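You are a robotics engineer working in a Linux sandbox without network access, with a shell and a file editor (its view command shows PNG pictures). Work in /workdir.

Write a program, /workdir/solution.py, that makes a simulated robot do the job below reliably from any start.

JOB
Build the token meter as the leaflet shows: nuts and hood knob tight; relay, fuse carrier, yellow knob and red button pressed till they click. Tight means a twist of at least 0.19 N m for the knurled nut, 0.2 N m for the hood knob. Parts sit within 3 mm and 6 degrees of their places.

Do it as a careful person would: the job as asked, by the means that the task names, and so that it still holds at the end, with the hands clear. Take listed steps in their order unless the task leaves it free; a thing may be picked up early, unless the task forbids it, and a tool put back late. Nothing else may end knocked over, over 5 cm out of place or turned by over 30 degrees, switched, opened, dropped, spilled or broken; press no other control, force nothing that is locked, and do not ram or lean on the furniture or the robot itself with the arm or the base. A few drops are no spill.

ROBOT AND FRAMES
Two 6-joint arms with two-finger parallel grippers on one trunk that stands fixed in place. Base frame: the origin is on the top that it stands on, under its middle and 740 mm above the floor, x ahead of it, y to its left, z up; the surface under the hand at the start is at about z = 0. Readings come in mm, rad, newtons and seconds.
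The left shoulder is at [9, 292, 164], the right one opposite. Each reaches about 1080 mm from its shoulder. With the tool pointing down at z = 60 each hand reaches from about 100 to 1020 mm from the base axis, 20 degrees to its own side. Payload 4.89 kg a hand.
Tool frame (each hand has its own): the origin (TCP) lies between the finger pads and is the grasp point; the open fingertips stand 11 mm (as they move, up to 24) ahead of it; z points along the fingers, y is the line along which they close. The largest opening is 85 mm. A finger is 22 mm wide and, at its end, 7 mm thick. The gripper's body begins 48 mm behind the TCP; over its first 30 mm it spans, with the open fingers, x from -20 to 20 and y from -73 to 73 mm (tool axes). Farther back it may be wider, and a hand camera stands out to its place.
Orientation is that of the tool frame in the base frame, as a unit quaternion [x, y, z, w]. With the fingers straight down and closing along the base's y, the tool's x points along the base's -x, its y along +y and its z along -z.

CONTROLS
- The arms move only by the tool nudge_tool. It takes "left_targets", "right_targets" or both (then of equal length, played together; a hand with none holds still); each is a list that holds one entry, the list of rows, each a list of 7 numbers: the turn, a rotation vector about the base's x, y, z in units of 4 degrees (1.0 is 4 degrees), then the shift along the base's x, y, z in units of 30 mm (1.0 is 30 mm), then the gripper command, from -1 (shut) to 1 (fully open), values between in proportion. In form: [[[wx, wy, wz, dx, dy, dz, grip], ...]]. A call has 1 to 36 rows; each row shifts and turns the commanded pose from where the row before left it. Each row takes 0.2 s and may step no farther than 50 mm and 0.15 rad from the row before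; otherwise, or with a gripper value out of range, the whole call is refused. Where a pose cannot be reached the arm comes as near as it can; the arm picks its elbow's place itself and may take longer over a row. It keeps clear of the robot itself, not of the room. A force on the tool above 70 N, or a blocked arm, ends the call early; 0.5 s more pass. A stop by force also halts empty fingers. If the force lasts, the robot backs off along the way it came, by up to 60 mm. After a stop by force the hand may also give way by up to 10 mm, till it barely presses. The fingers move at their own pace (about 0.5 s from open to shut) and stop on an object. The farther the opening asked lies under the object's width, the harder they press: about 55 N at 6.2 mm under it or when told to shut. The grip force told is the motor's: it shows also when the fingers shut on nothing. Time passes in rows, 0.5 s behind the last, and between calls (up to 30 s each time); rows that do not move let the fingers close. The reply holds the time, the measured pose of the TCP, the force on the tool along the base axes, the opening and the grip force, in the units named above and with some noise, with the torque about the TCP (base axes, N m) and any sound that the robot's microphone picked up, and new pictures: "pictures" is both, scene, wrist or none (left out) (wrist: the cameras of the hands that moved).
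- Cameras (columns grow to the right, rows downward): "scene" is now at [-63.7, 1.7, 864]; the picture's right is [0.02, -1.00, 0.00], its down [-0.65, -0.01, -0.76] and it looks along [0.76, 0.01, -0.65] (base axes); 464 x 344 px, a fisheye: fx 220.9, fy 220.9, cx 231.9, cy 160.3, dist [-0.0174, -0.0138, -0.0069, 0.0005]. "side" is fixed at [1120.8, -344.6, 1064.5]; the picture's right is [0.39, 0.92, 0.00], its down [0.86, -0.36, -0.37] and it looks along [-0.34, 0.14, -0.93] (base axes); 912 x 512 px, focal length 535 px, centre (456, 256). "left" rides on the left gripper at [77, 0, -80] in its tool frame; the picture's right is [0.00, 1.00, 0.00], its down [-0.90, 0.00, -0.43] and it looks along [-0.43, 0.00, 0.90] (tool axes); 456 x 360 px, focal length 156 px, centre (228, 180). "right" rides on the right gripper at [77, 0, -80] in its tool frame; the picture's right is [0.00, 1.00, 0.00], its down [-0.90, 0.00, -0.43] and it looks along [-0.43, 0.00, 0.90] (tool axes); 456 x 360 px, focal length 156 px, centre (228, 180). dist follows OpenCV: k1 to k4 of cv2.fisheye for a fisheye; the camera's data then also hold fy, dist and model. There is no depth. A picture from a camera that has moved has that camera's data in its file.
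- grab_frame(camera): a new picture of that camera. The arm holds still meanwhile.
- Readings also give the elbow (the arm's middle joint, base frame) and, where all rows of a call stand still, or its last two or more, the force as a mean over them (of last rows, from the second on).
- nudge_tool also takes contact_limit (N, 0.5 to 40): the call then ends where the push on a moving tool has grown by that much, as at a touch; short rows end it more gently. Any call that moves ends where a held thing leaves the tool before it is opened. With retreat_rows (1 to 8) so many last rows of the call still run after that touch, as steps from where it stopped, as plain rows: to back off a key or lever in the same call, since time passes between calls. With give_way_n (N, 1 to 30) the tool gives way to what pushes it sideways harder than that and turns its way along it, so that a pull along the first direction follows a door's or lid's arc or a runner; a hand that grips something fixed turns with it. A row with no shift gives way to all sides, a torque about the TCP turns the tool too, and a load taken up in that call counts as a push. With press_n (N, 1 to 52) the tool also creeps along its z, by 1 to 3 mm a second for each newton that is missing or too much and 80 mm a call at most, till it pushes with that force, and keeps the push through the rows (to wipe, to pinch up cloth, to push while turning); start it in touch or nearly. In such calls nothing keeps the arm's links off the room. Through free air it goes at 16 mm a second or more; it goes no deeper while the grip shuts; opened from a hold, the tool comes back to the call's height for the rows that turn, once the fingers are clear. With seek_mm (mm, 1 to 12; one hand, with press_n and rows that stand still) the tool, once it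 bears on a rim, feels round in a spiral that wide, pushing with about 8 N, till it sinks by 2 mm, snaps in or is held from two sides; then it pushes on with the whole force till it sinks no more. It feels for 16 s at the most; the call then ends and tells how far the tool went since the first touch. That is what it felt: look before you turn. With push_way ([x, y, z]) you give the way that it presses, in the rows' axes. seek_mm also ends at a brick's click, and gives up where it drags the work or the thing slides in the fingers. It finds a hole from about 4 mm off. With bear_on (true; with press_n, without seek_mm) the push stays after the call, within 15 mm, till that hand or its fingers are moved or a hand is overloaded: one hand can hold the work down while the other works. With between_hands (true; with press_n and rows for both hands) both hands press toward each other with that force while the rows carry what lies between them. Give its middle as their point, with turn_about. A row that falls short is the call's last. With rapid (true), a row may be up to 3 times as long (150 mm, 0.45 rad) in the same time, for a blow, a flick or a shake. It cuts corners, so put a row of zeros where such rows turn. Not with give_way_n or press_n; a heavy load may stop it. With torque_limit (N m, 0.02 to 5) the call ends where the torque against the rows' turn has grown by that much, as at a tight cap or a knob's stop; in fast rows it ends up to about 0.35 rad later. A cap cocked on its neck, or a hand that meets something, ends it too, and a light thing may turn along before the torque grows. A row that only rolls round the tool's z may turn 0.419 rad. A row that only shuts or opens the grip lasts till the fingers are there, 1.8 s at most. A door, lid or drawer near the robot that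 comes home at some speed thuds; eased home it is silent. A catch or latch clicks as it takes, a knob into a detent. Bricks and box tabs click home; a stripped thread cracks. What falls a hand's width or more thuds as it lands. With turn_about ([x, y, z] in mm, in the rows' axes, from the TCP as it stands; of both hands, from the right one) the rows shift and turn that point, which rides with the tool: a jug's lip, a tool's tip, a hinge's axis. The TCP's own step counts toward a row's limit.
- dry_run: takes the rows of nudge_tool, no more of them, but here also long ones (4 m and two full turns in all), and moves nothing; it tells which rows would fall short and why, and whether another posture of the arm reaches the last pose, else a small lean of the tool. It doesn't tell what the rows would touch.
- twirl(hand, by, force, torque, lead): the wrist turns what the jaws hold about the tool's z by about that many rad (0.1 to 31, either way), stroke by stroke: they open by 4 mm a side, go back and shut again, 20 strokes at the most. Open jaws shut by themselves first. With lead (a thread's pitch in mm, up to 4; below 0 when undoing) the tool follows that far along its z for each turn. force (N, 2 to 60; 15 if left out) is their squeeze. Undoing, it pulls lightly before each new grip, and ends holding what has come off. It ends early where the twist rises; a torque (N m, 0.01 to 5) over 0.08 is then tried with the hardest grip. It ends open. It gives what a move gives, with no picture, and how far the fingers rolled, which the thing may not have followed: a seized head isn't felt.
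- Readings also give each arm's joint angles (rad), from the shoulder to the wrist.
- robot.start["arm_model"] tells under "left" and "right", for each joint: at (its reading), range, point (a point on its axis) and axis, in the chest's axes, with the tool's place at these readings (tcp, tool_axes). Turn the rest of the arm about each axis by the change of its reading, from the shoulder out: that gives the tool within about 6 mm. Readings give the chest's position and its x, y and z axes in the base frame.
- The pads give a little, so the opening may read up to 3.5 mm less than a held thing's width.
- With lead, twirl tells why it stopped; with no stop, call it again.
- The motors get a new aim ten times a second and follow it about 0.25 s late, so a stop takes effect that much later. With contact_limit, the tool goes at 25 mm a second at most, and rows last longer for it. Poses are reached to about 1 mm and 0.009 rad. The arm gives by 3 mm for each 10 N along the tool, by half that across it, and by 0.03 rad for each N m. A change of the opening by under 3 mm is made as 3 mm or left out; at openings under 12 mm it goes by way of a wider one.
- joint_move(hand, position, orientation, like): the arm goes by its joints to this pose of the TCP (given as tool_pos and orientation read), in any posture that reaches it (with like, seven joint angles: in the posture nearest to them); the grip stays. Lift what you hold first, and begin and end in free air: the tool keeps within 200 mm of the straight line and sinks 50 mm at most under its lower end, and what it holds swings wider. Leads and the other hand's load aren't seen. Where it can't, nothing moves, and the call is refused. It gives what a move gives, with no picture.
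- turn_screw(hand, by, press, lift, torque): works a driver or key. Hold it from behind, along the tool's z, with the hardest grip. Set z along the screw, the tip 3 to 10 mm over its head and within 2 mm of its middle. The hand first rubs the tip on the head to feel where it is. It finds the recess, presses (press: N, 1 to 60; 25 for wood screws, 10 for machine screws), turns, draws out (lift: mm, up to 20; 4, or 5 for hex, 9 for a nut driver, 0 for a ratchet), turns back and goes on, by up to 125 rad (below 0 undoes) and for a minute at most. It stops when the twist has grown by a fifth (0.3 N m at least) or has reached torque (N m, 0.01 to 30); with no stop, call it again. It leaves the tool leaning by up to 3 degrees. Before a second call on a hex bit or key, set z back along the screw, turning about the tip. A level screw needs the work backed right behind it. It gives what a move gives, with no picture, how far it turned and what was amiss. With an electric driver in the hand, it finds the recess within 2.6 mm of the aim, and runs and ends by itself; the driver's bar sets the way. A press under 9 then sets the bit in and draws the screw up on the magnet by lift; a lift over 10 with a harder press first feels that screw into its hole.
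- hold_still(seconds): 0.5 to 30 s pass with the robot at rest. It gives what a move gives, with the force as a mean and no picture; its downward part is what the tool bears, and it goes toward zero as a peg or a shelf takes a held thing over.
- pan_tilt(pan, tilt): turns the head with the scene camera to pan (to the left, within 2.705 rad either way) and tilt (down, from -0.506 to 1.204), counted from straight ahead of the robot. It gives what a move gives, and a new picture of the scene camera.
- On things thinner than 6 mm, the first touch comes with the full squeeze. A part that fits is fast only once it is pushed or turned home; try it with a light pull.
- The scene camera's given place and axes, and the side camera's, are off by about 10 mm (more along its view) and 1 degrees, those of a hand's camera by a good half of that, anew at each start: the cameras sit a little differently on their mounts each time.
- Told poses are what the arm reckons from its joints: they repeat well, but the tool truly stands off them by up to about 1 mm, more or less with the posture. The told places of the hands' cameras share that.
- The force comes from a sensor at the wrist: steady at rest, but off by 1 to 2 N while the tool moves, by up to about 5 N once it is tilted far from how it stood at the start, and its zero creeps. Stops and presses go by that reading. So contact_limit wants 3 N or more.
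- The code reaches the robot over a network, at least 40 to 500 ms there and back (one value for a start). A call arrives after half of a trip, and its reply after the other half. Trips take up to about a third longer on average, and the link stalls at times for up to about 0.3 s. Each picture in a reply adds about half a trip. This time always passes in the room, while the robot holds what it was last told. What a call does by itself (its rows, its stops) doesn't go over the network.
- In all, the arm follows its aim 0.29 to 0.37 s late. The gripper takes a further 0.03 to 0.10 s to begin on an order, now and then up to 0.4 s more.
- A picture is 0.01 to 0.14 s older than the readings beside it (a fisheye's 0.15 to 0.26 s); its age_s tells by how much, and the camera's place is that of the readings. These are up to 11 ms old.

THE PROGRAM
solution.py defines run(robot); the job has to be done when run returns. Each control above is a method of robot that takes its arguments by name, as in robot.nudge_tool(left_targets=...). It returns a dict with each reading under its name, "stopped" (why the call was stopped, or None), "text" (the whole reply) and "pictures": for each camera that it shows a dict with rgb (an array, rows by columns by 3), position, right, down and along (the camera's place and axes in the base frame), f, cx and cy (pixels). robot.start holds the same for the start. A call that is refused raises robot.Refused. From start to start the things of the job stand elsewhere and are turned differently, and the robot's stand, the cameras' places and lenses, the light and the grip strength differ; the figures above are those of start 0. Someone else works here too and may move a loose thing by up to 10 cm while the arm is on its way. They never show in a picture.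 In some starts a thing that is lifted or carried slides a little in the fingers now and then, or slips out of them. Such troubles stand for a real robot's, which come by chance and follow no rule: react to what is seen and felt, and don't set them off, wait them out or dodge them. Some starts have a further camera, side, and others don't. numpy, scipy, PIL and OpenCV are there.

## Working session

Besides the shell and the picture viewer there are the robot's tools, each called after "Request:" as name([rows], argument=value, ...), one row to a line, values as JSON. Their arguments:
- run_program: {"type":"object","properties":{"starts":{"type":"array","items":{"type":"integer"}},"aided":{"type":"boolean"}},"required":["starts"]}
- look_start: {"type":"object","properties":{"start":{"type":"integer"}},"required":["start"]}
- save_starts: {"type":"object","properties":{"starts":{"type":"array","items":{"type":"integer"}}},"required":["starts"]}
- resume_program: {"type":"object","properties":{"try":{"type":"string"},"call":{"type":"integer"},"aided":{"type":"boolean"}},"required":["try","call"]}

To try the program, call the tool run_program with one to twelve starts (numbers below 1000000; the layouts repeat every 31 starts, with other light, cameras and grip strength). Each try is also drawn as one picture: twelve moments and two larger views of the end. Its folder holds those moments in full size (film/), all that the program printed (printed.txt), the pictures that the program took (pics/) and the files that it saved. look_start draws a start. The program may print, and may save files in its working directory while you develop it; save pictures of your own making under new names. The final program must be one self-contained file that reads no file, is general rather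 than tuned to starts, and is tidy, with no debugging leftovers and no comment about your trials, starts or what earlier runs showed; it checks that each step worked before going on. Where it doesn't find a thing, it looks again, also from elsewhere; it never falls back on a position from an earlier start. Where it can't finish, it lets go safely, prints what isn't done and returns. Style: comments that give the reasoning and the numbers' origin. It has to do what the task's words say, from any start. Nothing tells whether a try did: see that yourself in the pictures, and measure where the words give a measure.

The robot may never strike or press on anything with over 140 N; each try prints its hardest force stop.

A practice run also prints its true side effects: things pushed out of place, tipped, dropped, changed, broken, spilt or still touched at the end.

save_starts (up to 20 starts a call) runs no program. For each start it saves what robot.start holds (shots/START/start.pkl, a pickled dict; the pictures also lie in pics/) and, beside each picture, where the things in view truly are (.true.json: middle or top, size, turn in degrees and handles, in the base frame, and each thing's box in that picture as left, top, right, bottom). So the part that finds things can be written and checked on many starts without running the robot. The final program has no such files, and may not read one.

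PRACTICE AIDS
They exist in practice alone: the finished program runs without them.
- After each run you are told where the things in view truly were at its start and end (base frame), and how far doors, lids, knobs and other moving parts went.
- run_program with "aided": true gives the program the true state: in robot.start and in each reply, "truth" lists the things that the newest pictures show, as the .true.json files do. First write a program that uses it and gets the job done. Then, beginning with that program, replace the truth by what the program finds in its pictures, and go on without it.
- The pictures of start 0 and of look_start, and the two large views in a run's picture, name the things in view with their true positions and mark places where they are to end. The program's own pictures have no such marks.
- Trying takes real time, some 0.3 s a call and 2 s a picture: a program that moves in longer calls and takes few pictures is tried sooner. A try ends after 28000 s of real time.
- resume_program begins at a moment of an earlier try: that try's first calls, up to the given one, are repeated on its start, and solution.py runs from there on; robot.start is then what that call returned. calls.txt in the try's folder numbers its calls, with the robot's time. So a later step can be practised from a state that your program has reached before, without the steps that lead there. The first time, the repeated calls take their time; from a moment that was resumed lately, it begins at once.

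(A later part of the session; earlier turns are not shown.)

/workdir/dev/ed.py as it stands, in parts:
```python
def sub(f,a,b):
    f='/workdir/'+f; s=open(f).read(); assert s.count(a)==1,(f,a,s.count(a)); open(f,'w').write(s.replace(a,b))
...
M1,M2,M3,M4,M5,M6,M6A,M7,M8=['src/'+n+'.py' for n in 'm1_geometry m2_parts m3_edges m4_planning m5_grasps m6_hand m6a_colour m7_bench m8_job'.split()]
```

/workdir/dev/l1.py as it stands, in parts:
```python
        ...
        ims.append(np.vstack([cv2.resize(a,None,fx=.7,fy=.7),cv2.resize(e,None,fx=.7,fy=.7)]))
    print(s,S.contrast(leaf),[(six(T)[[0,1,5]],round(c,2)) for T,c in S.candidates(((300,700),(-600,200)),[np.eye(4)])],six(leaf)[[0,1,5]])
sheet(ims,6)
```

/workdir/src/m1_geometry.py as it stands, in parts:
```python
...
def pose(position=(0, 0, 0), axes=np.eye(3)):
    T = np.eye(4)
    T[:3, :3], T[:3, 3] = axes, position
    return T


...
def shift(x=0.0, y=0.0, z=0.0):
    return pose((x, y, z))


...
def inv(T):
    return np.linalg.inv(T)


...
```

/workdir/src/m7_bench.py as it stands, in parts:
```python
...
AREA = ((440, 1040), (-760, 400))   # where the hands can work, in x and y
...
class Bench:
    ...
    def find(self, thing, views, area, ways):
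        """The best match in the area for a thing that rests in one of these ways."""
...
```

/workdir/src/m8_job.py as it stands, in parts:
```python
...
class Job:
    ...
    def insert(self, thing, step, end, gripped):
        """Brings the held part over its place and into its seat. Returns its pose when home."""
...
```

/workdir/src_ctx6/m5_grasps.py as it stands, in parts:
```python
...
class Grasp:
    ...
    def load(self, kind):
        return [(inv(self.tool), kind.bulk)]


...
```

```bash
cd /workdir; cat src/m8_job.py
```

```text
# ---------------------------------------------------------------- the job

PARKED = {'left': shift(500, 450, 380) @ DOWN, 'right': shift(560, -600, 340) @ DOWN}
CAMERA = shift(77, 0, -80)
# Points over which each hand takes a picture, so that every part shows in two or more.
STATIONS = {'right': ((680, -240), (860, -230), (860, -540), (650, -560)),
            'left': ((650, 170), (860, 240))}
OFFSETS = np.mgrid[-3:3.1:0.25, -3:3.1:0.25].reshape(2, -1).T   # where a seat may truly be
SQUEEZE = 12.0   # an opening this far under a part's width gives the full grip
TIGHT = 0.28     # N m; the job asks for 0.19 and 0.2, and the sensor is good to about 0.03
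# The rolls between which the fingers work a nut. Beyond them they would strike the cover's handle.
STROKE = (-66, 34)
PATIENCE = 8     # failures in a row after which a part is given up


def overlooks(point, heights, headings=(0, 40, -40, 180), leans=(0, 10, 20, 30, 40)):
    """Tool poses from which the camera sees the point from that high over it, clear of the pads."""
    for height, lean, heading in itertools.product(heights, leans, headings):
        back = height * math.tan(math.radians(7 + lean))
        yield (shift(*point) @ turn('z', heading) @ shift(-back, 0, height) @ turn('y', -lean)
               @ DOWN @ inv(CAMERA))


def nearest_first(point):
    return SIDES[::-1] if point[1] > 60 else SIDES


def close_looks(tool):
    """Tool poses from which the camera sees what lies between the fingers of that pose."""
    return (tool @ shift(-aside, 0, -back) for back in (50, 75, 100, 140)
            for aside in (65, 40, 20, 0))


def is_seated(thing, step, place):
    """Whether a loose part stands in its seat already, as when it was let go there."""
    offsets = (change(place @ turn('z', yaw), thing.pose) for yaw in thing.kind.turns)
    return any(math.hypot(*off[:2]) < 2.5 and off[2] < step.engaged
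               and np.linalg.norm(off[3:]) < (5 if thing.kind.size[0] > 30 else 14)
               for off in offsets)


def take_as_upside_down(hand, thing):
    """Corrects the belief about a part whose two ends look alike, held or not."""
    thing.pose = turned_over(thing.kind, thing.pose)
    hand.load = [(turned_over(thing.kind, held), boxes) for held, boxes in hand.load]


class Job:
    def __init__(self, robot):
        self.hands = {side: Hand(robot, side) for side in SIDES}
        self.bench = Bench()
        self.to_do = list(STEPS)
        self.surveys = 0

    def use(self, side):
        """That hand, once the other one is out of its way."""
        for other in self.hands.values():
            if other.side != side and apart(other.aim, PARKED[other.side])[0] > 5:
                other.travel(PARKED[other.side], self.bench.room())
        return self.hands[side]

    # ------------------------------------------------------------ looking

    def overlook(self, point, *poses, sides=None):
        """A picture of the point from the first of these overlooks for which a hand has room."""
        for side in sides or nearest_first(point):
            tools = np.array(list(overlooks(point, *poses)))
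            tools = tools[clearance(side, tools, 85, self.bench.room()) > 4 * CLEAR]
            if len(tools):
                hand = self.use(side)
                hand.opening = 85.0
                return [hand.look(tools, self.bench.room())]
        return []

    def surround(self, point, height, sides=None):
        """Pictures of the point from its left and its right."""
        return [view for way in (1, -1) for view in self.overlook(
            point[:2] - (0, 40 * way), [height], way * np.array((90, 60, 30, 0)), sides=sides)]

    def inspect(self, thing):
        """Close, slanting pictures of a part from as many sides as can be reached."""
        point, views = thing.middle(), []
        heights = (75 + max(thing.kind.size)) * np.array((1, 1.3, 1.7))
        for side in nearest_first(point):
            for heading in (0, 90, 180, -90) if len(views) < 3 else ():
                views += self.overlook(point, heights, heading + np.array((0, 30, -30)),
                                       (25, 40, 10), sides=[side])
        for view in views: keep('inspect', view, kind=thing.kind.name, pose=thing.pose)  #D
        return views

    def prepare(self):
        """Calibrates the cameras and finds the leaflet, the plate and the parts."""
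        bench, views = self.bench, []
        for hand in self.hands.values():
            pair = [View(hand)]
            hand.opening = 40.0
            hand.rise(max(400 - hand.tool[2, 3], 0), 30, pictures='wrist')
            pair.append(View(hand))
            calibrate_on_fingers(hand, pair)
            views += pair
        self.find_leaflet(views)
        self.find_parts()
        self.locate_meter()

    def find_leaflet(self, views):
        leaflet = Thing(LEAFLET, np.eye(4))
        # The plate and the hood side by side look a little like it, so the first match must be good.
        for height, enough in ((440, 1.8), (500, 1.7), (560, 1.4)):
            for point in ((560, -240), (700, -420), (700, -60)):
                views = views + self.overlook(point, [height], sides=['right'])
            score, leaflet.pose = self.bench.find(leaflet, views, ((330, 800), AREA[1]),
                                                  [(np.eye(4), 0)])
            if score > enough * SURE:
                self.bench.leaflet = leaflet
                return
        raise Trouble('the leaflet, which the arms must keep clear of, was not found')

    def survey(self):
        """Pictures of the whole mat, from other places than the last time."""
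        height, dx, dy = ((325, 0, 0), (250, 40, 130), (250, -40, -130))[self.surveys % 3]
        self.surveys += 1
        views = [view for side, points in STATIONS.items() for x, y in points
                 for view in self.overlook((x + dx, y + dy), [height], sides=[side])]
        for view in views: keep('survey', view)  #D
        return views

    def find_parts(self):
        """Finds the plate and the parts. While one of them is doubtful, it adds more pictures."""
        bench, views = self.bench, []
        for _ in range(3):
            views += self.survey()
            if bench.take_stock([PLATE, *(step.kind for step in STEPS)], views):
                break
        bench.plate = next((thing for thing in bench.things if thing.kind is PLATE), None)
        if not bench.plate:
            raise Trouble('the back plate was not found')
        bench.plate.fitted, bench.plate.lost = True, False

    def locate_meter(self):
        """Measures the meter from all sides, and searches for it if it has been moved."""
        bench = self.bench
        for _ in range(3):
            at = bench.plate.pose[:3, 3]
            views = (self.overlook(at, [260], sides=['right']) + self.surround(at, 200, ['right'])
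                     + self.overlook(at, [220], (150, -150), sides=['right']))
            for view in views: keep('plate', view, kind=PLATE.name, pose=bench.plate.pose)  #D
            if (bench.measure_meter(views, (6, 4, 3, 2, 1.5))
                    and bench.measure_meter(views, camera=1)):
                return
            bench.find_meter(views)
        raise Trouble('the back plate is not to be found')

    def locate(self, kind):
        """Finds a loose part of that kind. Returns it and the pictures that show it."""
        bench = self.bench
        if not any(thing.kind is kind for thing in bench.loose()):
            bench.things.append(Thing(kind, bench.plate.pose, lost=True))
        thing = next(thing for thing in bench.loose() if thing.kind is kind)
        if not thing.lost:
            at = thing.pose[:3, 3]
            views = self.overlook(at[:2], [260])
            for view in views: keep('high', view, kind=kind.name, pose=thing.pose)  #D
            if views and (bench.recognise(thing, views)
                          or bench.recognise(thing, views + self.surround(at, 200))):
                bench.refresh(views[0], thing)
                return thing, views
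        return thing, self.hunt(thing)

    def hunt(self, thing):
        """Looks for a part that may lie any way up: round where it was, then all over the mat."""
        bench, was, at = self.bench, thing.pose, thing.middle()
        thing.lost, height = True, 200 + 0.6 * max(thing.kind.size)
        for area in (around(at, 250), AREA, AREA):
            views = (self.survey() if area is AREA
                     else self.overlook(at[:2], [height + 50]) + self.surround(at, height))
            for view in views: keep('around', view, kind=thing.kind.name, pose=thing.pose)  #D
            for point in itertools.islice(bench.traces(thing, views, area), 3) if views else ():
                thing.pose = shift(*(point - at)) @ was
                close = self.inspect(thing)
                note('trace', point, len(close)); dump(self, 'hunt', thing=bench.things.index(thing), point=point)  #D
                score, T = bench.identify(thing, close, point) if close else (0, was)
                if score > 1.2 * SURE:
                    thing.pose, thing.lost = T, False
                    return close
            thing.pose = was
        raise Trouble(f'the {thing.kind.name} was not found')

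    # ------------------------------------------------------------ handling

    def take(self, thing, grasp, views):
        """Closes the fingers on the part. Returns a picture of it as it is gripped."""
        hand, bench, kind = self.use(grasp.side), self.bench, thing.kind
        # From close by one side will do, unless the part's height and slant are unknown too.
        on_mat = lies_flat(kind, thing.pose)
        views = [] if on_mat else list(views)
        hand.opening = 85.0
        looks = [*close_looks(thing.pose @ grasp.tool), *overlooks(thing.middle(), (170, 220))]
        views.append(hand.look(looks, bench.room()))
        keep('close', views[-1], kind=kind.name, pose=thing.pose)  #D
        T, share = bench.refine(thing, thing.pose, views, (9, 6, 4, 3, 2, 1.5) if on_mat else (3, 2))
        note('close', change(thing.pose, T), share)  #D
        if share < 0.25:
            raise Trouble(f'the {kind.name} is not where it was seen')
        way = way_up(T @ grasp.tool)
        above = shift(*(40 * way)) @ T @ grasp.tool
        # Wider fingers hide less of the part, but on the meter there is no room for them.
        hand.grip(grasp.gap + 20 * on_mat)
        hand.travel(above, bench.room(), pictures='wrist')
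        keep('above', View(hand), kind=kind.name, pose=T)  #D
        thing.pose, share = bench.refine(thing, T, [*views, View(hand)], (3, 2, 1.5, 1.5))
        note('above', change(T, thing.pose), share)  #D
        goal = thing.pose @ grasp.tool
        hand.opening = grasp.gap
        hand.settle(shift(*(40 * way)) @ goal)
        if hand.lower(goal[2, 3], 5, way) and hand.tool[2, 3] > goal[2, 3] + (1.5 if on_mat else 4):
            raise Trouble(f'the fingers met something over the {kind.name}')
        hand.grip(grasp.width - SQUEEZE, pictures='wrist')
        # The opening reads true to 0.4 mm; a round part may be gripped a little off its middle.
        closed, under = hand.gap, 0.4 + 0.03 * grasp.width
        if not (-under < closed - grasp.width < 2.5 if on_mat else abs(closed - grasp.width) < 5):
            hand.grip(grasp.gap)
            raise Trouble(f'the fingers closed to {closed} mm on the {kind.name}')
        # The pads square and centre the part across their faces.
        held = inv(grasp.tool)
        held[[0, 2], 3] = (inv(hand.tool) @ thing.pose)[[0, 2], 3]
        hand.load, hand.clicked, thing.lost = [(held, kind.bulk)], False, not on_mat
        keep('gripped', View(hand), kind=kind.name, pose=hand.tool @ held)  #D
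        return View(hand)

    def lift(self, hand, thing):
        """Lifts the part off the mat, or clear of the meter's rods."""
        T = hand.tool @ hand.load[0][0]
        height = 40 if lies_flat(thing.kind, thing.pose) else 92 - extent(thing.kind, T)[0][2]
        # The heaviest part weighs under 4 N. More means that it is caught on something.
        if hand.rise(max(height, 10), 5, contact_limit=8):
            thing.pose = hand.tool @ hand.load[0][0]
            self.release(hand)
            raise Trouble(f'the {thing.kind.name} is stuck')

    def set_down(self, hand, thing, spot):
        """Carries the part to that pose on the mat and lets go once it stands."""
        goal = spot @ inv(hand.load[0][0])
        hand.travel(shift(z=22) @ goal, self.bench.room(thing))
        hand.lower(goal[2, 3] - 10, 4)
        note('set down', hand.tool[2, 3] - goal[2, 3])  #D
        # If it touches too early or too late, it is not held as was thought.
        thing.pose, thing.lost = spot, thing.lost or abs(hand.tool[2, 3] - goal[2, 3]) > 2.5
        self.release(hand)

    def release(self, hand, play=7):
        """Opens by that much and takes the fingers straight up, out of the way."""
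        hand.load = []
        hand.grip(hand.gap + play)
        hand.rise(max(40, 95 - hand.tool[2, 3]), 5)

    def seat(self, hand, thing, step, goal):
        """Lowers the part into its seat. Where it bears on the rim, it tries again a little aside.

        The measured place is good to about 1 mm, and the tightest seats have 0.5 mm of play. Each
        miss rules out the places round it, and the likeliest place left is tried next. A touch
        below the rim means that the part has met the bevel round the seat.
        """
        chance, touches = np.exp(-(OFFSETS ** 2).sum(1) / 3), np.zeros((0, 3))
        near = np.linalg.norm(OFFSETS[:, None] - OFFSETS, axis=-1) < 0.7
        for k in range(12 if step.kind is HOOD else 30):
            dips = touches[:, 2].max(initial=0) - touches[:, 2]
            beside = np.linalg.norm(OFFSETS[:, None] - touches[:, :2], axis=-1) < 1.5
            offset = OFFSETS[(near @ (chance * (1 + 4 * beside[:, dips > 1.2].any(1)))).argmax()]
            hand.settle(shift(*offset, step.entry + 3) @ goal, 5)
            hand.lower(goal[2, 3] - 4)
            touches = np.vstack([touches, (hand.tool - goal)[:3, 3]])
            note('lowered', k, touches[-1])  #D
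            if touches[-1, 2] < step.engaged:
                return
            for tried, left in ((touches[-1, :2], 0.1), (offset, 0.6)):
                chance[np.linalg.norm(OFFSETS - tried, axis=1) < 0.7] *= left
            hand.rise(step.entry + 3 - touches[-1, 2], 3)
        raise Trouble(f'the {step.kind.name} does not go into its seat')

    def click_in(self, hand, thing, goal):
        """Presses the part till it clicks, and lets go."""
        kind, home = thing.kind, goal[2, 3]
        # The right way up, a block is a tight fit. Upside down it drops in, and never clicks.
        loose = hand.press(45, home + 1.5) < 13 and kind in BLOCKS
        hand.press(18 if loose else 45, home - 3)
        hand.ease_off()
        note('pressed', (hand.tool - goal)[:3, 3], loose, hand.clicked)  #D
        if hand.clicked or not loose:
            self.release(hand)
        if not hand.clicked and not loose:
            # It slid in the pads. The shut fingertips can push harder.
            top = pose(apply(thing.pose, (0, 0, kind.size[2] + fingertip(0))), goal[:3, :3])
            hand.grip(0)
            hand.settle(shift(z=18) @ top)
            hand.lower(top[2, 3] - 3)
            hand.press(55, top[2, 3] - 3)
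            hand.ease_off()
            note('tip pressed', (hand.tool - top)[:3, 3], hand.clicked)  #D
            hand.rise(30)
        if not hand.clicked:
            if kind in BLOCKS:
                take_as_upside_down(hand, thing)
            raise Trouble(f'the {kind.name} does not click')

    def screw_down(self, hand, thing, goal):
        """Turns the part down its thread of 1 mm pitch, stroke by stroke, till it is tight."""
        kind = thing.kind
        width, left = kind.grips[0].width, hand.tool[2, 3] - goal[2, 3]
        hand.load = []
        hand.grip(width + 4)
        # From here on the fingers turn about the thread's axis, wherever they held the part.
        on_axis = (thing.pose @ tool_for(kind.grips[0], 0, 0))[:3, 3]
        hand.settle(shift(z=left) @ pose(on_axis, goal[:3, :3]))
        centre = shift(z=-left) @ hand.aim
        for stroke in range(34):
            # The fingers stay high enough for their links to pass over the return rod.
            first, last = (shift(z=max(left, 2.5)) @ centre @ turn('z', a) for a in STROKE)
            hand.swing(first, width + 4, 20)
            idle = hand.twist
            # A light push starts the thread. Slow strokes near its end keep the stop gentle.
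            snug = hand.swing(shift(z=-2 * (stroke < 4)) @ last, width - SQUEEZE,
                              14 if left > 0.7 else 6, torque_limit=0.12)
            left -= apart(first, hand.tool)[1] / 360
            note('stroke', apart(first, hand.tool)[1], snug, left, hand.twist - idle)  #D
            if hand.gap < width - 4.5:
                raise Trouble(f'the {kind.name} is no longer between the fingers')
            # The rest goes in small steps, and the twist is read at rest after each.
            while snug and apart(hand.aim, last)[1] > 4:
                hand.move(hand.aim @ turn('z', 3))
                note('twist', apart(first, hand.tool)[1], hand.twist - idle)  #D
                snug = hand.twist - idle > 0.05
                if hand.twist - idle > TIGHT:
                    self.release(hand, 4)
                    if left > 2.5:
                        raise Trouble(f'the {kind.name} jams before the end of its thread')
                    return
        self.release(hand, 4)
        raise Trouble(f'the {kind.name} does not get tight')

    def insert(self, thing, step, end, gripped):
        """Brings the held part over its place and into its seat. Returns its pose when home."""
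        hand, bench, kind = gripped.hand, self.bench, thing.kind
        base, held = bench.base_of(step), hand.load[0][0]
        place = inv(base.pose) @ end
        view = hand.look((shift(z=step.entry + z) @ end @ inv(held) for z in range(12, 120, 8)),
                         bench.room(thing))
        keep('held', view, kind=kind.name, pose=view.tool @ held)  #D
        thing.pose = view.tool @ held
        if has_slid(gripped, view, kind.shape, held):
            raise Trouble(f'the {kind.name} has slid in the fingers')
        # The hood hides the whole plate, but its pegs guide it from 3 mm off.
        if kind is not HOOD and not bench.measure_meter([view]):
            raise Trouble('the meter is not where it was')
        if base is not bench.plate:
            bench.measure_part(base, view)
        self.seat(hand, thing, step, base.pose @ place @ inv(held))
        return base.pose @ place

    def finish(self, hand, thing, step, end):
        """Makes the seated part fast, lets go, and looks whether it sits in its place."""
        bench, goal = self.bench, end @ inv(hand.load[0][0])
        thing.pose = end
        if step.finish == 'screw':
            self.screw_down(hand, thing, goal)
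        elif step.finish == 'click':
            try:
                self.click_in(hand, thing, goal)
            finally:
                thing.fitted = hand.clicked
        else:
            self.release(hand)
        # A click or a tight thread is proof enough.
        thing.fitted = step.finish != 'set'
        hand.opening = 85.0
        view = hand.look([*close_looks(goal), *overlooks(thing.middle(), (170, 220))], bench.room())
        keep('fitted', view, kind=thing.kind.name, pose=thing.pose, plate=bench.plate.pose)  #D
        if not bench.measure_part(thing, view) and not thing.fitted:
            raise Trouble(f'the {thing.kind.name} does not sit in its place')
        thing.fitted = True

    # ------------------------------------------------------------ step by step

    def plan(self, thing, fits, skip):
        """The next transfer, after skipping that many clearly different grasps.

        Only if there is none may the elbow pass the leaflet more closely.
        """
        for spare in (0, -5):
            options = []
            for option in Transfers(thing, fits, self.bench.room(thing, spare=spare)).options():
                if all(apart(option[0].tool, other[0].tool)[1] > 25 for other in options):
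                    options.append(option)
                if len(options) > skip:
                    break
            if options:
                return options[-1]
        raise Trouble(f'no hand can bring the {thing.kind.name} to its place')

    def transfer(self, thing, step, grasp, end, home, views):
        """Takes the part home, or to a spot on the mat. If it will not go home, it is put back."""
        hand = self.hands[grasp.side]
        gripped = self.take(thing, grasp, views)
        self.lift(hand, thing)
        if not home:
            return self.set_down(hand, thing, end)
        try:
            self.finish(hand, thing, step, self.insert(thing, step, end, gripped))
        except Trouble as trouble:
            if hand.load and not isinstance(trouble, Slipped):
                note('putting back', trouble)  #D
                self.lift(hand, thing)
                self.set_down(hand, thing, gripped.tool @ hand.load[0][0])
            raise

    def advance(self, thing, views, step, skip, only_fetch):
        """Moves the part once: to a better spot on the mat, or home. Returns whether it is done."""
        bench = self.bench
        if step.kind is HOOD and lies_flat(HOOD, thing.pose):
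            # Once in the hand, the hood hides the meter.
            self.locate_meter()
        place = bench.base_of(step).pose @ step.place
        fits = list(fitting_choices(step.kind, place, bench.room(*bench.things)))
        if not fits:
            raise Trouble(f'no hand reaches the place of the {step.kind.name}')
        if step.finish != 'set' and is_seated(thing, step, place):
            note('SEATED', change(place, thing.pose))  #D
            grasp, end = fits[0]
            thing.pose = shift(z=(thing.pose - end)[2, 3]) @ end
            self.finish(self.take(thing, grasp, views).hand, thing, step, end)
            return True
        grasp, end, home = self.plan(thing, fits, skip)
        note('plan', thing.kind.name, grasp.side, round(math.degrees(math.acos(min(1, -(thing.pose @ grasp.tool)[2, 2])))), grasp.width, home, grasp.play, six(thing.pose), six(end))  #D
        if not (home and only_fetch):
            self.transfer(thing, step, grasp, end, home, views)
        return home

    def do(self, step, only_fetch=False):
        """Repeats till the part is home. After two failures in a row it tries another grasp."""
        in_a_row = 0
        for _ in range(30):
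            thing = None
            try:
                if in_a_row and step.kind is not HOOD:
                    self.locate_meter()
                thing, views = self.locate(step.kind)
                if self.advance(thing, views, step, in_a_row // 2, only_fetch):
                    return
                in_a_row = 0
            except Trouble as trouble:
                print(f'{step.kind.name}: {trouble}')
                note('TROUBLE', trouble)  #D
                for hand in self.hands.values():
                    if hand.load:
                        thing.pose = hand.tool @ hand.load[0][0]
                self.let_go()
                if thing and thing.fitted:
                    return
                if thing:
                    thing.lost = True
                in_a_row += 1
                if in_a_row == PATIENCE:
                    break
        raise Trouble(f'the {step.kind.name} could not be fitted')

    def let_go(self):
        """Puts down whatever a hand still holds, right where it is, and lifts low hands."""
        for hand in self.hands.values():
            with contextlib.suppress(Trouble):
                if hand.load and hand.gap > hand.opening + 2:
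                    hand.lower(20, 4)
                    self.release(hand)
            hand.load = []
            with contextlib.suppress(Trouble):
                if hand.tool[2, 3] < 120:
                    hand.rise(50, 5, contact_limit=15)

    def build(self):
        if 'STATE' in globals(): restore(self); self.prepare = lambda: None  #D
        self.prepare()
        while self.to_do:
            note('STEP', len(STEPS) - len(self.to_do), self.to_do[0].kind.name); dump(self)  #D
            if self.to_do[0].kind is HOOD:
                # The hood would bar the way to parts that lie far behind the meter.
                for step in self.to_do[1:]:
                    self.do(step, only_fetch=True)
            self.do(self.to_do[0])
            if self.to_do.pop(0).kind is HOOD:
                self.bench.close_meter()

    def withdraw(self):
        self.let_go()
        for side in SIDES:
            with contextlib.suppress(Trouble):
                self.use(side)


def run(robot):
    robot = Spy(robot)  #D
    job = Job(robot)
    try:
        job.build()
        print('The token meter is built.')
    except (Trouble, robot.Refused) as trouble:
        note(traceback.format_exc())  #D
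        print(f'Stopped: {trouble}. Not fitted:', ', '.join(step.kind.name for step in job.to_do))
    job.withdraw()
```

```bash
cd /workdir; cat dev/hooks.py build.py dev/ed.py dev/lg.sh; cat dev/t2.py dev/d1.py dev/id1.py
```

```text
# ---- DEV HOOKS
import pickle, time as _time, traceback, base64, zlib
np.set_printoptions(precision=2, suppress=True, linewidth=200)
_LOG = []
CALLS = [0]
VIEWS = []; DETAIL = []
def note(*a):
    with open('log.txt', 'a') as f:
        print(f'[{CALLS[0]}]', *[round(float(x), 2) if isinstance(x, (float, np.floating)) else x for x in a], file=f)
def six(T): return np.r_[T[:3, 3], Rotation.from_matrix(T[:3, :3]).as_rotvec(degrees=True)]
def keep(tag, view, **more):
    ok, png = cv2.imencode('.png', view.rgb.astype(np.uint8))
    with open('views.pkl', 'ab') as f:
        pickle.dump(dict(tag=tag, call=CALLS[0], png=png, told=view.told, mount=view.hand.mount, tool=view.tool, gap=view.gap, side=view.hand.side, f=view.focal, **more), f)
class Spy:
    def __init__(self, robot): self._r = robot; self.start = robot.start; self.Refused = robot.Refused; self.truth = robot.start.get('truth')
    def __getattr__(self, name):
        fn = getattr(self._r, name)
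        def call(**kw):
            r = fn(**kw); CALLS[0] += 1
            if r.get('truth'): self.truth = r['truth']
            side = kw.get('hand') or ('left' if 'left_targets' in kw else 'right')
            opts = {k: v for k, v in kw.items() if 'targets' not in k}
            rows = kw.get(side + '_targets')
            with open('text.txt', 'a') as f: print(f'[{CALLS[0]}]', name, opts, r['text'], file=f)
            if side + '_tool_pos' in r:
                sounds = [l for l in r['text'].split('\n') if 'heard' in l or 'first touch' in l or 'rolled' in l]
                note('   ', name[:5], side[0], len(rows[0]) if rows else '', opts or '', 't', r['time_s'], r[side + '_tool_pos'], 'F', r[side + '_ft_force'], 'gap', r[side + '_finger_gap'], r[side + '_grip_force'], (r['stopped'] or '').split(': ',1)[-1].split(';')[0], sounds or '')
            return r
        return call
def dump(job,what='step',**more):
    b=job.bench
    st=dict(what=what,k=len(STEPS)-len(job.to_do),calls=CALLS[0],things=[(t.kind.name,t.pose,t.fitted,t.lost) for t in b.things],leaflet=b.leaflet.pose,hands={s:(h.mount,h.aim,h.opening) for s,h in job.hands.items()},truth=job.hands['right'].robot.truth,**more)
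    with open('state.pkl','ab') as f: pickle.dump(st,f)
KINDS_BY_NAME={k.name:k for k in [*(s.kind for s in STEPS),PLATE,LEAFLET]}
def restore(job):
    st=STATE; b=job.bench; b.things=[Thing(KINDS_BY_NAME[n],np.array(T),f,u) for n,T,f,u in st['things']]; b.plate=next(t for t in b.things if t.kind is PLATE); b.leaflet=Thing(LEAFLET,np.array(st['leaflet']))
    for s,(m,a,o) in st['hands'].items(): h=job.hands[s]; h.mount,h.opening,h.aim=np.array(m),o,np.array(a)
    CALLS[0]=st['calls']; job.to_do=job.to_do[st['k']:]
import glob,sys,re
mode=sys.argv[1]
src=''.join(open(f).read() for f in sorted(glob.glob('/workdir/src/m*.py')))
if mode=='final':
    src=''.join(l for l in src.splitlines(True) if not l.rstrip().endswith('#D'))
else:
    src+=open('/workdir/dev/hooks.py').read()
    for f in sys.argv[2:]: src+='\n'+open('/workdir/dev/'+f).read()
compile(src,'solution.py','exec')
open('/workdir/solution.py','w').write(src)
print(len(src.splitlines()),'lines')
def sub(f,a,b):
    f='/workdir/'+f; s=open(f).read(); assert s.count(a)==1,(f,a,s.count(a)); open(f,'w').write(s.replace(a,b))
def between(f,a,b,new):
    f='/workdir/'+f; s=open(f).read(); i=s.index(a); j=s.index(b,i) if b else len(s); open(f,'w').write(s[:i]+new+s[j:])
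M1,M2,M3,M4,M5,M6,M6A,M7,M8=['src/'+n+'.py' for n in 'm1_geometry m2_parts m3_edges m4_planning m5_grasps m6_hand m6a_colour m7_bench m8_job'.split()]
#!/bin/bash
# lg.sh RUN from to [all]: compact log between two calls
awk -v a=$2 -v b=$3 '{n=substr($1,2,length($1)-2)+0; if ($1 ~ /^\[[0-9]+\]$/ && n>=a && n<=b) print}' /workdir/runs/$1/log.txt | if [ -z "$4" ]; then grep -v '^\[[0-9]*\]     '; else cat; fi | sed -E "s/nudge //; s/contact_limit/cl/; s/'pictures': 'wrist'/pic/; s/torque_limit/tl/; s/np.float64\(([^)]*)\)/\1/g; s/the force on the tool changed by as much as was asked/TOUCH/; s/ +/ /g" | cut -c1-170
from lib import *
for s in range(int(sys.argv[1]),int(sys.argv[2])):
    W,plate,leaf=true_world(s); t0=time.time(); n=0; line=[]
    LF=Thing(LEAFLET,leaf).solids()+[(np.eye(4),FURNITURE)]
    for st in STEPS:
        th=[t for t in W if t.kind is st.kind and not t.fitted][0]
        if 'FLIP' in sys.argv and th.kind in (RELAY,FUSE): th.pose=flat(*th.pose[:2,3])@rests(th.kind)[1]
        fits=list(fitting_choices(st.kind,plate@st.place,Solids(LF)))
        room=Solids(LF+[(plate,PLATE.bulk)]+[(t.pose,t.kind.bulk) for t in W if t is not th])
        txt=''; p0=th.pose[:2,3]
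        for k in range(5):
            try: g,end,fin=next(Transfers(th,fits,room).options())
            except (StopIteration,IndexError) as e: txt+=' FAIL'; break
            r=route(g.side,shift(z=40)@th.pose@g.tool,shift(z=95 if fin else 20)@end@g.tool,g.width,room,g.load(st.kind))
            txt+=f' {g.side[0]}{g.lean}'+('' if r else 'NOROUTE')+('' if fin else f'>{end[0,3]:.0f},{end[1,3]:.0f}'); th.pose=end
            n+=1
            if fin: break
        th.pose=plate@st.place; th.fitted=True
        if txt.count('>')>(2 if th.kind in (RELAY,FUSE) else 1) or 'FAIL' in txt or 'NOROUTE' in txt or th.kind is HOOD: line.append(f'{st.kind.name[-6:]}({p0[0]:.0f},{p0[1]:.0f}){txt}')
    print(s,n,round(time.time()-t0),' | '.join(line),flush=True)
from surv import *
for s in map(int,sys.argv[1:]):
    H,V,W,plate,leaf=calibrated(s); W=W+[Thing(PLATE,plate)]; t0=time.time(); b=Bench(); L=Thing(LEAFLET,np.eye(4))
    sc,L.pose=b.find(L,[V[k] for k in ('leaf','startright','startleft','fingerL','R0')],((330,800),AREA[1]),[(np.eye(4),0)]); b.leaflet=L
    line=[f'{s} leaf {sc:.2f} {change(leaf,L.pose)[[0,1,5]]} t{time.time()-t0:.0f}']; t0=time.time()
    S=[]; f0=b.find
    def f(th,*a): r=f0(th,*a); S.append((th,r[0])); return r
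    b.find=f; b.take_stock([st.kind for st in STEPS]+[PLATE],[V[k] for k in ['R0','R1','R2','R3','L0','L1']])
    for th,sc in S:
        kind,T=th.kind,th.pose; tr=min((t for t in W if t.kind is kind),key=lambda t:np.linalg.norm(t.middle()-th.middle()))
        a=(yaw_of(stance(kind,T)[0])-yaw_of(stance(kind,tr.pose)[0])+180)%360-180 if kind.turns!=ROUND else 0
        if kind.turns==(0,180): a=(a+90)%180-90
        d=np.linalg.norm(tr.middle()-th.middle()); bad=d>4.5 or 8<abs(a) or stance(kind,T)[1][2,2]!=stance(kind,tr.pose)[1][2,2]
        line.append(f"{kind.name[:2]}{kind.name[-1]}{sc*100:.0f}"+(f' <<d{d:.0f} a{a:.0f}>>' if bad else ''))
    print(*line,round(time.time()-t0),flush=True)
# offline identify on recorded far views: id1.py RUN STEP KIND calls...
from sv import *
def states(run):
    f=open(f'/workdir/runs/{run}/state.pkl','rb'); S={}
    while True:
        try: s=pickle.load(f); S[s['k']]=s
        except EOFError: return S
def bench_of(st):
    b=Bench(); b.things=[Thing(KN[n],T,fi) for n,T,fi,u in st['things']]; b.plate=next(t for t in b.things if t.kind is PLATE); b.leaflet=Thing(LEAFLET,st['leaflet']); return b
def show(kind,n=6):
    seen=[]
    for sc,T,m,stray,c,c0 in sorted(DETAIL,key=lambda d:-d[0]):
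        mid=apply(T,(0,0,kind.size[2]/2)); up=T[2,:3] if kind.turns!=ROUND else np.array([np.hypot(*T[2,:2]),0,T[2,2]])
        key=np.r_[np.abs(up[:2]),up[2]]
        if any(np.abs(key-k).max()<.2 and np.linalg.norm(mid-p)<3 and abs(T[:3,0 if kind.turns!=ROUND else 2]@a)>.9 for k,p,a in seen): continue
        seen.append((key,mid,T[:3,0 if kind.turns!=ROUND else 2]))
        print(f'     {sc:.2f} contrast {c:.2f} ({c0:.2f}) share {m-2*c:.2f} stray {stray:.2f}',mid.round(1),'up',up,'flat' if lies_flat(kind,T) else '')
        if len(seen)==n: break
    DETAIL.clear()
if __name__=='__main__':
  CASES=[('020_start103',8,(404,406,407,409)),('020_start106',10,(660,662)),('020_start108',6,(349,351)),('020_start108',6,(855,857)),('020_start106',1,(71,73)),('020_start105',0,(44,45,46,47,48,49,50,51,52,53))]
  ims=[]
  for run,k,calls in [CASES[int(a)] for a in sys.argv[1:]]:
    b=bench_of(states(run)[k]); kind=STEPS[k].kind
    V=[v for v in views(run) if v.d['call'] in calls and v.d['tag'] in('high','around')][:4]
    cands=[t for t in b.loose() if t.kind is kind]; th=min(cands,key=lambda t:apart(t.pose,V[0].d['pose'])[0]); th.lost=True
    t0=time.time(); L=list(itertools.islice(b.traces(th,V,around(V[0].d['pose'][:3,3],250)),3)); print(run,kind.name,len(V),L,round(time.time()-t0,1))
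    for p in L[:2]:
        t0=time.time(); sc,T=b.identify(th,V,p); print('  ',p,round(sc,2),round(time.time()-t0,1),'s'); show(kind,4)
        if p is L[0]: ims+=[overlay(v,kind.shape,T,[(v.tool,v.fingers)],240,10) for v in V[:3]]
  sheet(ims,6)
```

```bash
cd /workdir; export OMP_NUM_THREADS=1 OPENBLAS_NUM_THREADS=1; cat dev/lib.py dev/surv.py dev/sv.py dev/vw.py
python3 - <<'E'
import sys; sys.path.insert(0,'dev')
from ed import *
sub(M8,"""            score, leaflet.pose = self.bench.find(leaflet, views, ((330, 800), AREA[1]),
                                                  [(np.eye(4), 0)])
""","""            score, leaflet.pose = self.bench.find(leaflet, views, ((330, 800), AREA[1]), [shift()])
""")
sub('dev/d1.py',"[(np.eye(4),0)]","[np.eye(4)]")
sub('dev/t2.py',"g.load(st.kind))","[(inv(g.tool),st.kind.bulk)])")
sub('dev/t2.py',"{g.lean}","{math.degrees(math.acos(min(1,-(th.pose@g.tool)[2,2]))):.0f}")
E
cd dev; (python3 d1.py 0 1 2 3 4 5 > /tmp/d1a.txt 2>&1 &) ; python3 d1.py 6 7 8 9 10 11 > /tmp/d1b.txt 2>&1; sleep 5; cat /tmp/d1a.txt /tmp/d1b.txt
```

```text
import glob,pickle,time,sys
sys.path.insert(0,'/workdir/dev')
for f in sorted(glob.glob('/workdir/src/m*.py')): exec(compile(open(f).read(),f,'exec'))
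from truth import things
np.set_printoptions(precision=2,suppress=True,linewidth=170)
KIND={'cash cup':CUP,'fuse carrier':FUSE,'gauge rail':RAIL,'hood knob':HOOD_KNOB,'knurled nut':NUT,'meter hood':HOOD,'minutes knob':MINUTES_KNOB,'relay':RELAY,'return button':BUTTON,'round magnet':MAGNET,'timer board':BOARD,'token track':TRACK,'track cover':COVER,'transformer':TRANSFORMER}
PL=pickle.load(open('/workdir/dev/plates.pkl','rb'))
def true_world(s):
    s%=31; out=[];leaf=None
    for t in things(s):
        x,y,z=t['centre']
        if 'leaflet' in t['name']: leaf=flat(x,y,t['yaw']-90); continue
        k=KIND[t['name']]; T=flat(x,y,t['yaw'])
        if t['tilt']: T=T@resting(k,turn('y',-90))
        out.append(Thing(k,T))
    plate=flat(785,min((-150,-200,-250),key=lambda y:abs(y-PL[s][1])),90)
    return out,plate,leaf
def six(T): return np.r_[T[:3,3],Rotation.from_matrix(T[:3,:3]).as_rotvec(degrees=True)]
VERBOSE=[False]; DETAIL=[]
def note(*a):
    if VERBOSE[0]: print(*[round(float(x),2) if isinstance(x,(float,np.floating)) else x for x in a])
def keep(*a,**k): pass
def dump(*a,**k): pass
# cache: calibrated survey views + refined true things for run 011
from c1 import *
import os
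def calibrated(s):
    H,V=load(s); W,plate,leaf=true_world(s); f=f'/workdir/dev/cache_{s}.pkl'
    if os.path.exists(f):
        m,plate,poses=pickle.load(open(f,'rb'))
        for k in H: H[k].mount=m[k]
        for t,T in zip(W,poses): t.pose=T
    else:
        calibrate_on_fingers(H['right'],[V['startright'],V['leaf']]); calibrate_on_fingers(H['left'],[V['startleft'],V['fingerL']])
        pv=[V[f'P{k}'] for k in range(7)]; h=H['right']; best=[]
        for dx,dy in itertools.product((-6,0,6),(-6,0,6)):
            p=shift(dx,dy)@plate
            x,q=align(lambda x:[(v,PLATE.shape,p@flat(*x),[(v.tool,v.fingers)]) for v in pv[:1]],[8,8,3],(6,4,2)); best.append((q,p@flat(*x)))
        plate=max(best,key=lambda b:b[0])[1]
        x,q=align(lambda x:[(v,PLATE.shape,as_seen(v,x[:6],plate@flat(*x[6:9])),[(v.tool,v.fingers)]) for v in pv],[8,8,12,.6,.6,.6,5,5,2],(4,3,2,1.5,1.5)); h.mount=nudged(h.mount,x[:6]); plate=plate@flat(*x[6:9])
        print(s,q,six(plate))
        pickle.dump(({k:H[k].mount for k in H},plate,[t.pose for t in W]),open(f,'wb'))
    return H,V,W,plate,leaf
if __name__=='__main__':
    for s in range(12): calibrated(s)
from c1 import *
KN={k.name:k for k in [*KIND.values(),PLATE,LEAFLET]}
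def views(run):
    out=[]; f=open(f'/workdir/runs/{run}/views.pkl','rb')
    while True:
        try: d=pickle.load(f)
        except EOFError: break
        v=View.__new__(View); v.rgb=cv2.imdecode(d['png'],1).astype(np.float32); v.focal=d['f']; v.centre=np.array([228.,180.]); v.told=d['told']
        v.hand=FH(d['side']); v.hand.mount=d['mount']; v.tool=d['tool']; v.gap=d['gap']; v.fingers=hand_shape(v.gap); v.d=d; out.append(v)
    return out
if __name__=='__main__':
    ims=[]
    for r in sys.argv[2:]:
      for v in views(r):
        if v.d['tag'] in sys.argv[1].split(','):
            im=overlay(v,KN[v.d['kind']].shape,v.d['pose'],[(v.tool,v.fingers)],300,14).copy()
            cv2.putText(im,f"{v.d['call']} {v.d['tag']}",(2,12),0,.45,(255,255,0)); ims.append(im)
    sheet(ims,6)
# vw.py RUN:call[:tag][:x,y,z,size] ... crops round a point
from sv import *
ims=[]; cache={}
for a in sys.argv[1:]:
    p=a.split(':'); V=cache.setdefault(p[0],None) or views(p[0]); cache[p[0]]=V
    for v in [v for v in V if v.d['call']==int(p[1])][:int(p[3]) if len(p)>3 else 9]:
        if len(p)>2 and p[2]:
            x,y,z,r=map(float,p[2].split(',')); P=np.array([x,y,z]); uv=v.project(P); R=r*v.focal/np.linalg.norm(P-v.camera[:3,3])
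            M=np.array([[150/R,0,150-150/R*(uv[0]-.5)],[0,150/R,150-150/R*(uv[1]-.5)]]); im=gam(cv2.warpAffine(v.rgb.astype(np.uint8),M,(300,300),flags=cv2.INTER_CUBIC),.7).copy()
        else: im=overlay(v,KN[v.d['kind']].shape,v.d['pose'],[(v.tool,v.fingers)],300,14).copy()
        cv2.putText(im,f"{p[0][-3:]} {v.d['call']} {v.d['tag']}",(2,12),0,.45,(255,255,0)); ims.append(im)
sheet(ims,5)
0 leaf 2.00 [-2.85 -0.47  0.52] t18 hod216 bae218 cap168 tok223 tid186 trr148 trr195 rey140 hob137 yeb199 knt180 knt148 fur186 ren142 gal159 mat179 54
1 leaf 1.70 [-0.99 -0.55  0.86] t16 hod230 bae178 cap134 tok163 tid136 trr137 trr126 rey92 hob159 yeb166 knt151 knt133 fur162 ren131 gal159 mat134 56
2 leaf 1.97 [-0.74  0.11 -0.24] t18 hod235 bae226 cap170 tok230 tid189 trr156 trr190 rey166 hob185 yeb201 knt183 knt152 fur178 ren148 gal179 mat157 54
3 leaf 2.01 [-1.7   1.08  0.07] t16 hod237 bae213 cap153 tok218 tid168 trr116 trr179 rey124 hob153 yeb178 knt144 knt139 fur170 ren134 gal140 mat151 54
4 leaf 1.93 [-3.86  2.02  0.39] t18 hod229 bae195 cap176 tok208 tid182 trr136 trr191 rey151 hob157 yeb206 knt135 knt121 fur147 ren111 <<d5 a0>> gal188 mat128 56
5 leaf 1.82 [-3.23  1.39 -0.71] t18 hod206 bae224 cap162 tok218 tid169 trr142 trr182 rey124 hob153 yeb193 knt174 knt148 fur170 ren132 gal151 mat172 60
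6 leaf 2.13 [-2.29  0.31  0.42] t17 hod239 bae213 cap193 tok213 tid163 trr146 trr180 rey147 hob158 yeb161 knt172 knt155 fur143 ren157 gal155 mat148 54
7 leaf 2.12 [-2.99 -0.44  0.23] t16 hod241 bae198 cap158 tok211 tid164 trr154 trr169 rey140 hob189 yeb191 knt144 knt167 fur186 ren150 gal149 mat61 <<d226 a0>> 54
8 leaf 1.96 [-1.75 -0.69  0.31] t17 hod236 bae213 cap169 tok174 tid155 trr152 trr158 rey121 hob186 yeb178 knt167 knt145 fur171 ren116 gal168 mat140 53
9 leaf 1.89 [-0.77 -1.45  0.68] t16 hod216 bae214 cap184 tok223 tid169 trr114 trr178 rey141 hob155 yeb195 knt152 knt114 fur176 ren131 gal184 mat140 60
10 leaf 2.02 [-1.58  0.97  0.39] t18 hod228 bae188 cap175 tok205 tid170 trr142 trr184 rey134 hob168 yeb195 knt146 knt142 fur156 ren137 gal183 mat169 56
11 leaf 1.96 [-0.73  0.78  0.4 ] t18 hod234 bae214 cap169 tok213 tid171 trr154 trr175 rey134 hob174 yeb187 knt166 knt152 fur150 ren135 gal162 mat131 59
```

```bash
cd /workdir/dev; export OMP_NUM_THREADS=1 OPENBLAS_NUM_THREADS=1; (timeout 560 python3 t2.py 0 16 > /tmp/t2a.txt 2>&1 &) ; timeout 560 python3 t2.py 16 31 > /tmp/t2b.txt 2>&1; sleep 15; cat /tmp/t2a.txt /tmp/t2b.txt
```

```text
0 23 5 hood(830,85) l0>760,80 r0
1 25 6 hood(700,128) l0>760,20 r0
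2 27 8 hood(631,173) r0>640,80 r0
3 25 7 hood(717,186) r10
4 25 7 hood(831,240) l0>700,170 r0
5 24 6 hood(726,26) r0
6 25 6 hood(692,220) l0>760,80 r0
7 29 8 hood(720,125) l0>730,50 r0
8 26 7 hood(682,75) r0
9 23 7 hood(632,224) r0
10 24 8 hood(620,229) r0
11 24 10 hood(661,172) r0
12 23 5 hood(669,162) r0
13 27 9  cover(919,-49) l30>940,-70 r20>910,-280 r0 | hood(634,226) r10
14 25 7 hood(673,184) r10
15 25 8 hood(748,265) l0>730,140 r0
16 24 5 hood(816,154) l0>730,80 r0
17 26 7 hood(758,263) l0>700,140 r0
18 23 5 hood(692,250) r30
19 23 6 hood(727,154) r20
20 29 9 hood(652,223) l0>640,140 r0
21 25 6 hood(697,143) l0>760,20 r0
22 28 8 hood(712,273) l0>730,80 r0
23 26 8 hood(780,73) r20
24 25 7 hood(744,96) r20
25 24 6 hood(811,132) l0>790,50 r0
26 27 10 hood(640,136) r0
27 26 7 hood(677,150) r0
28 27 9 hood(704,233) l0>640,80 r0
29 22 4 hood(686,154) r10
30 25 6 hood(783,96) r10
```

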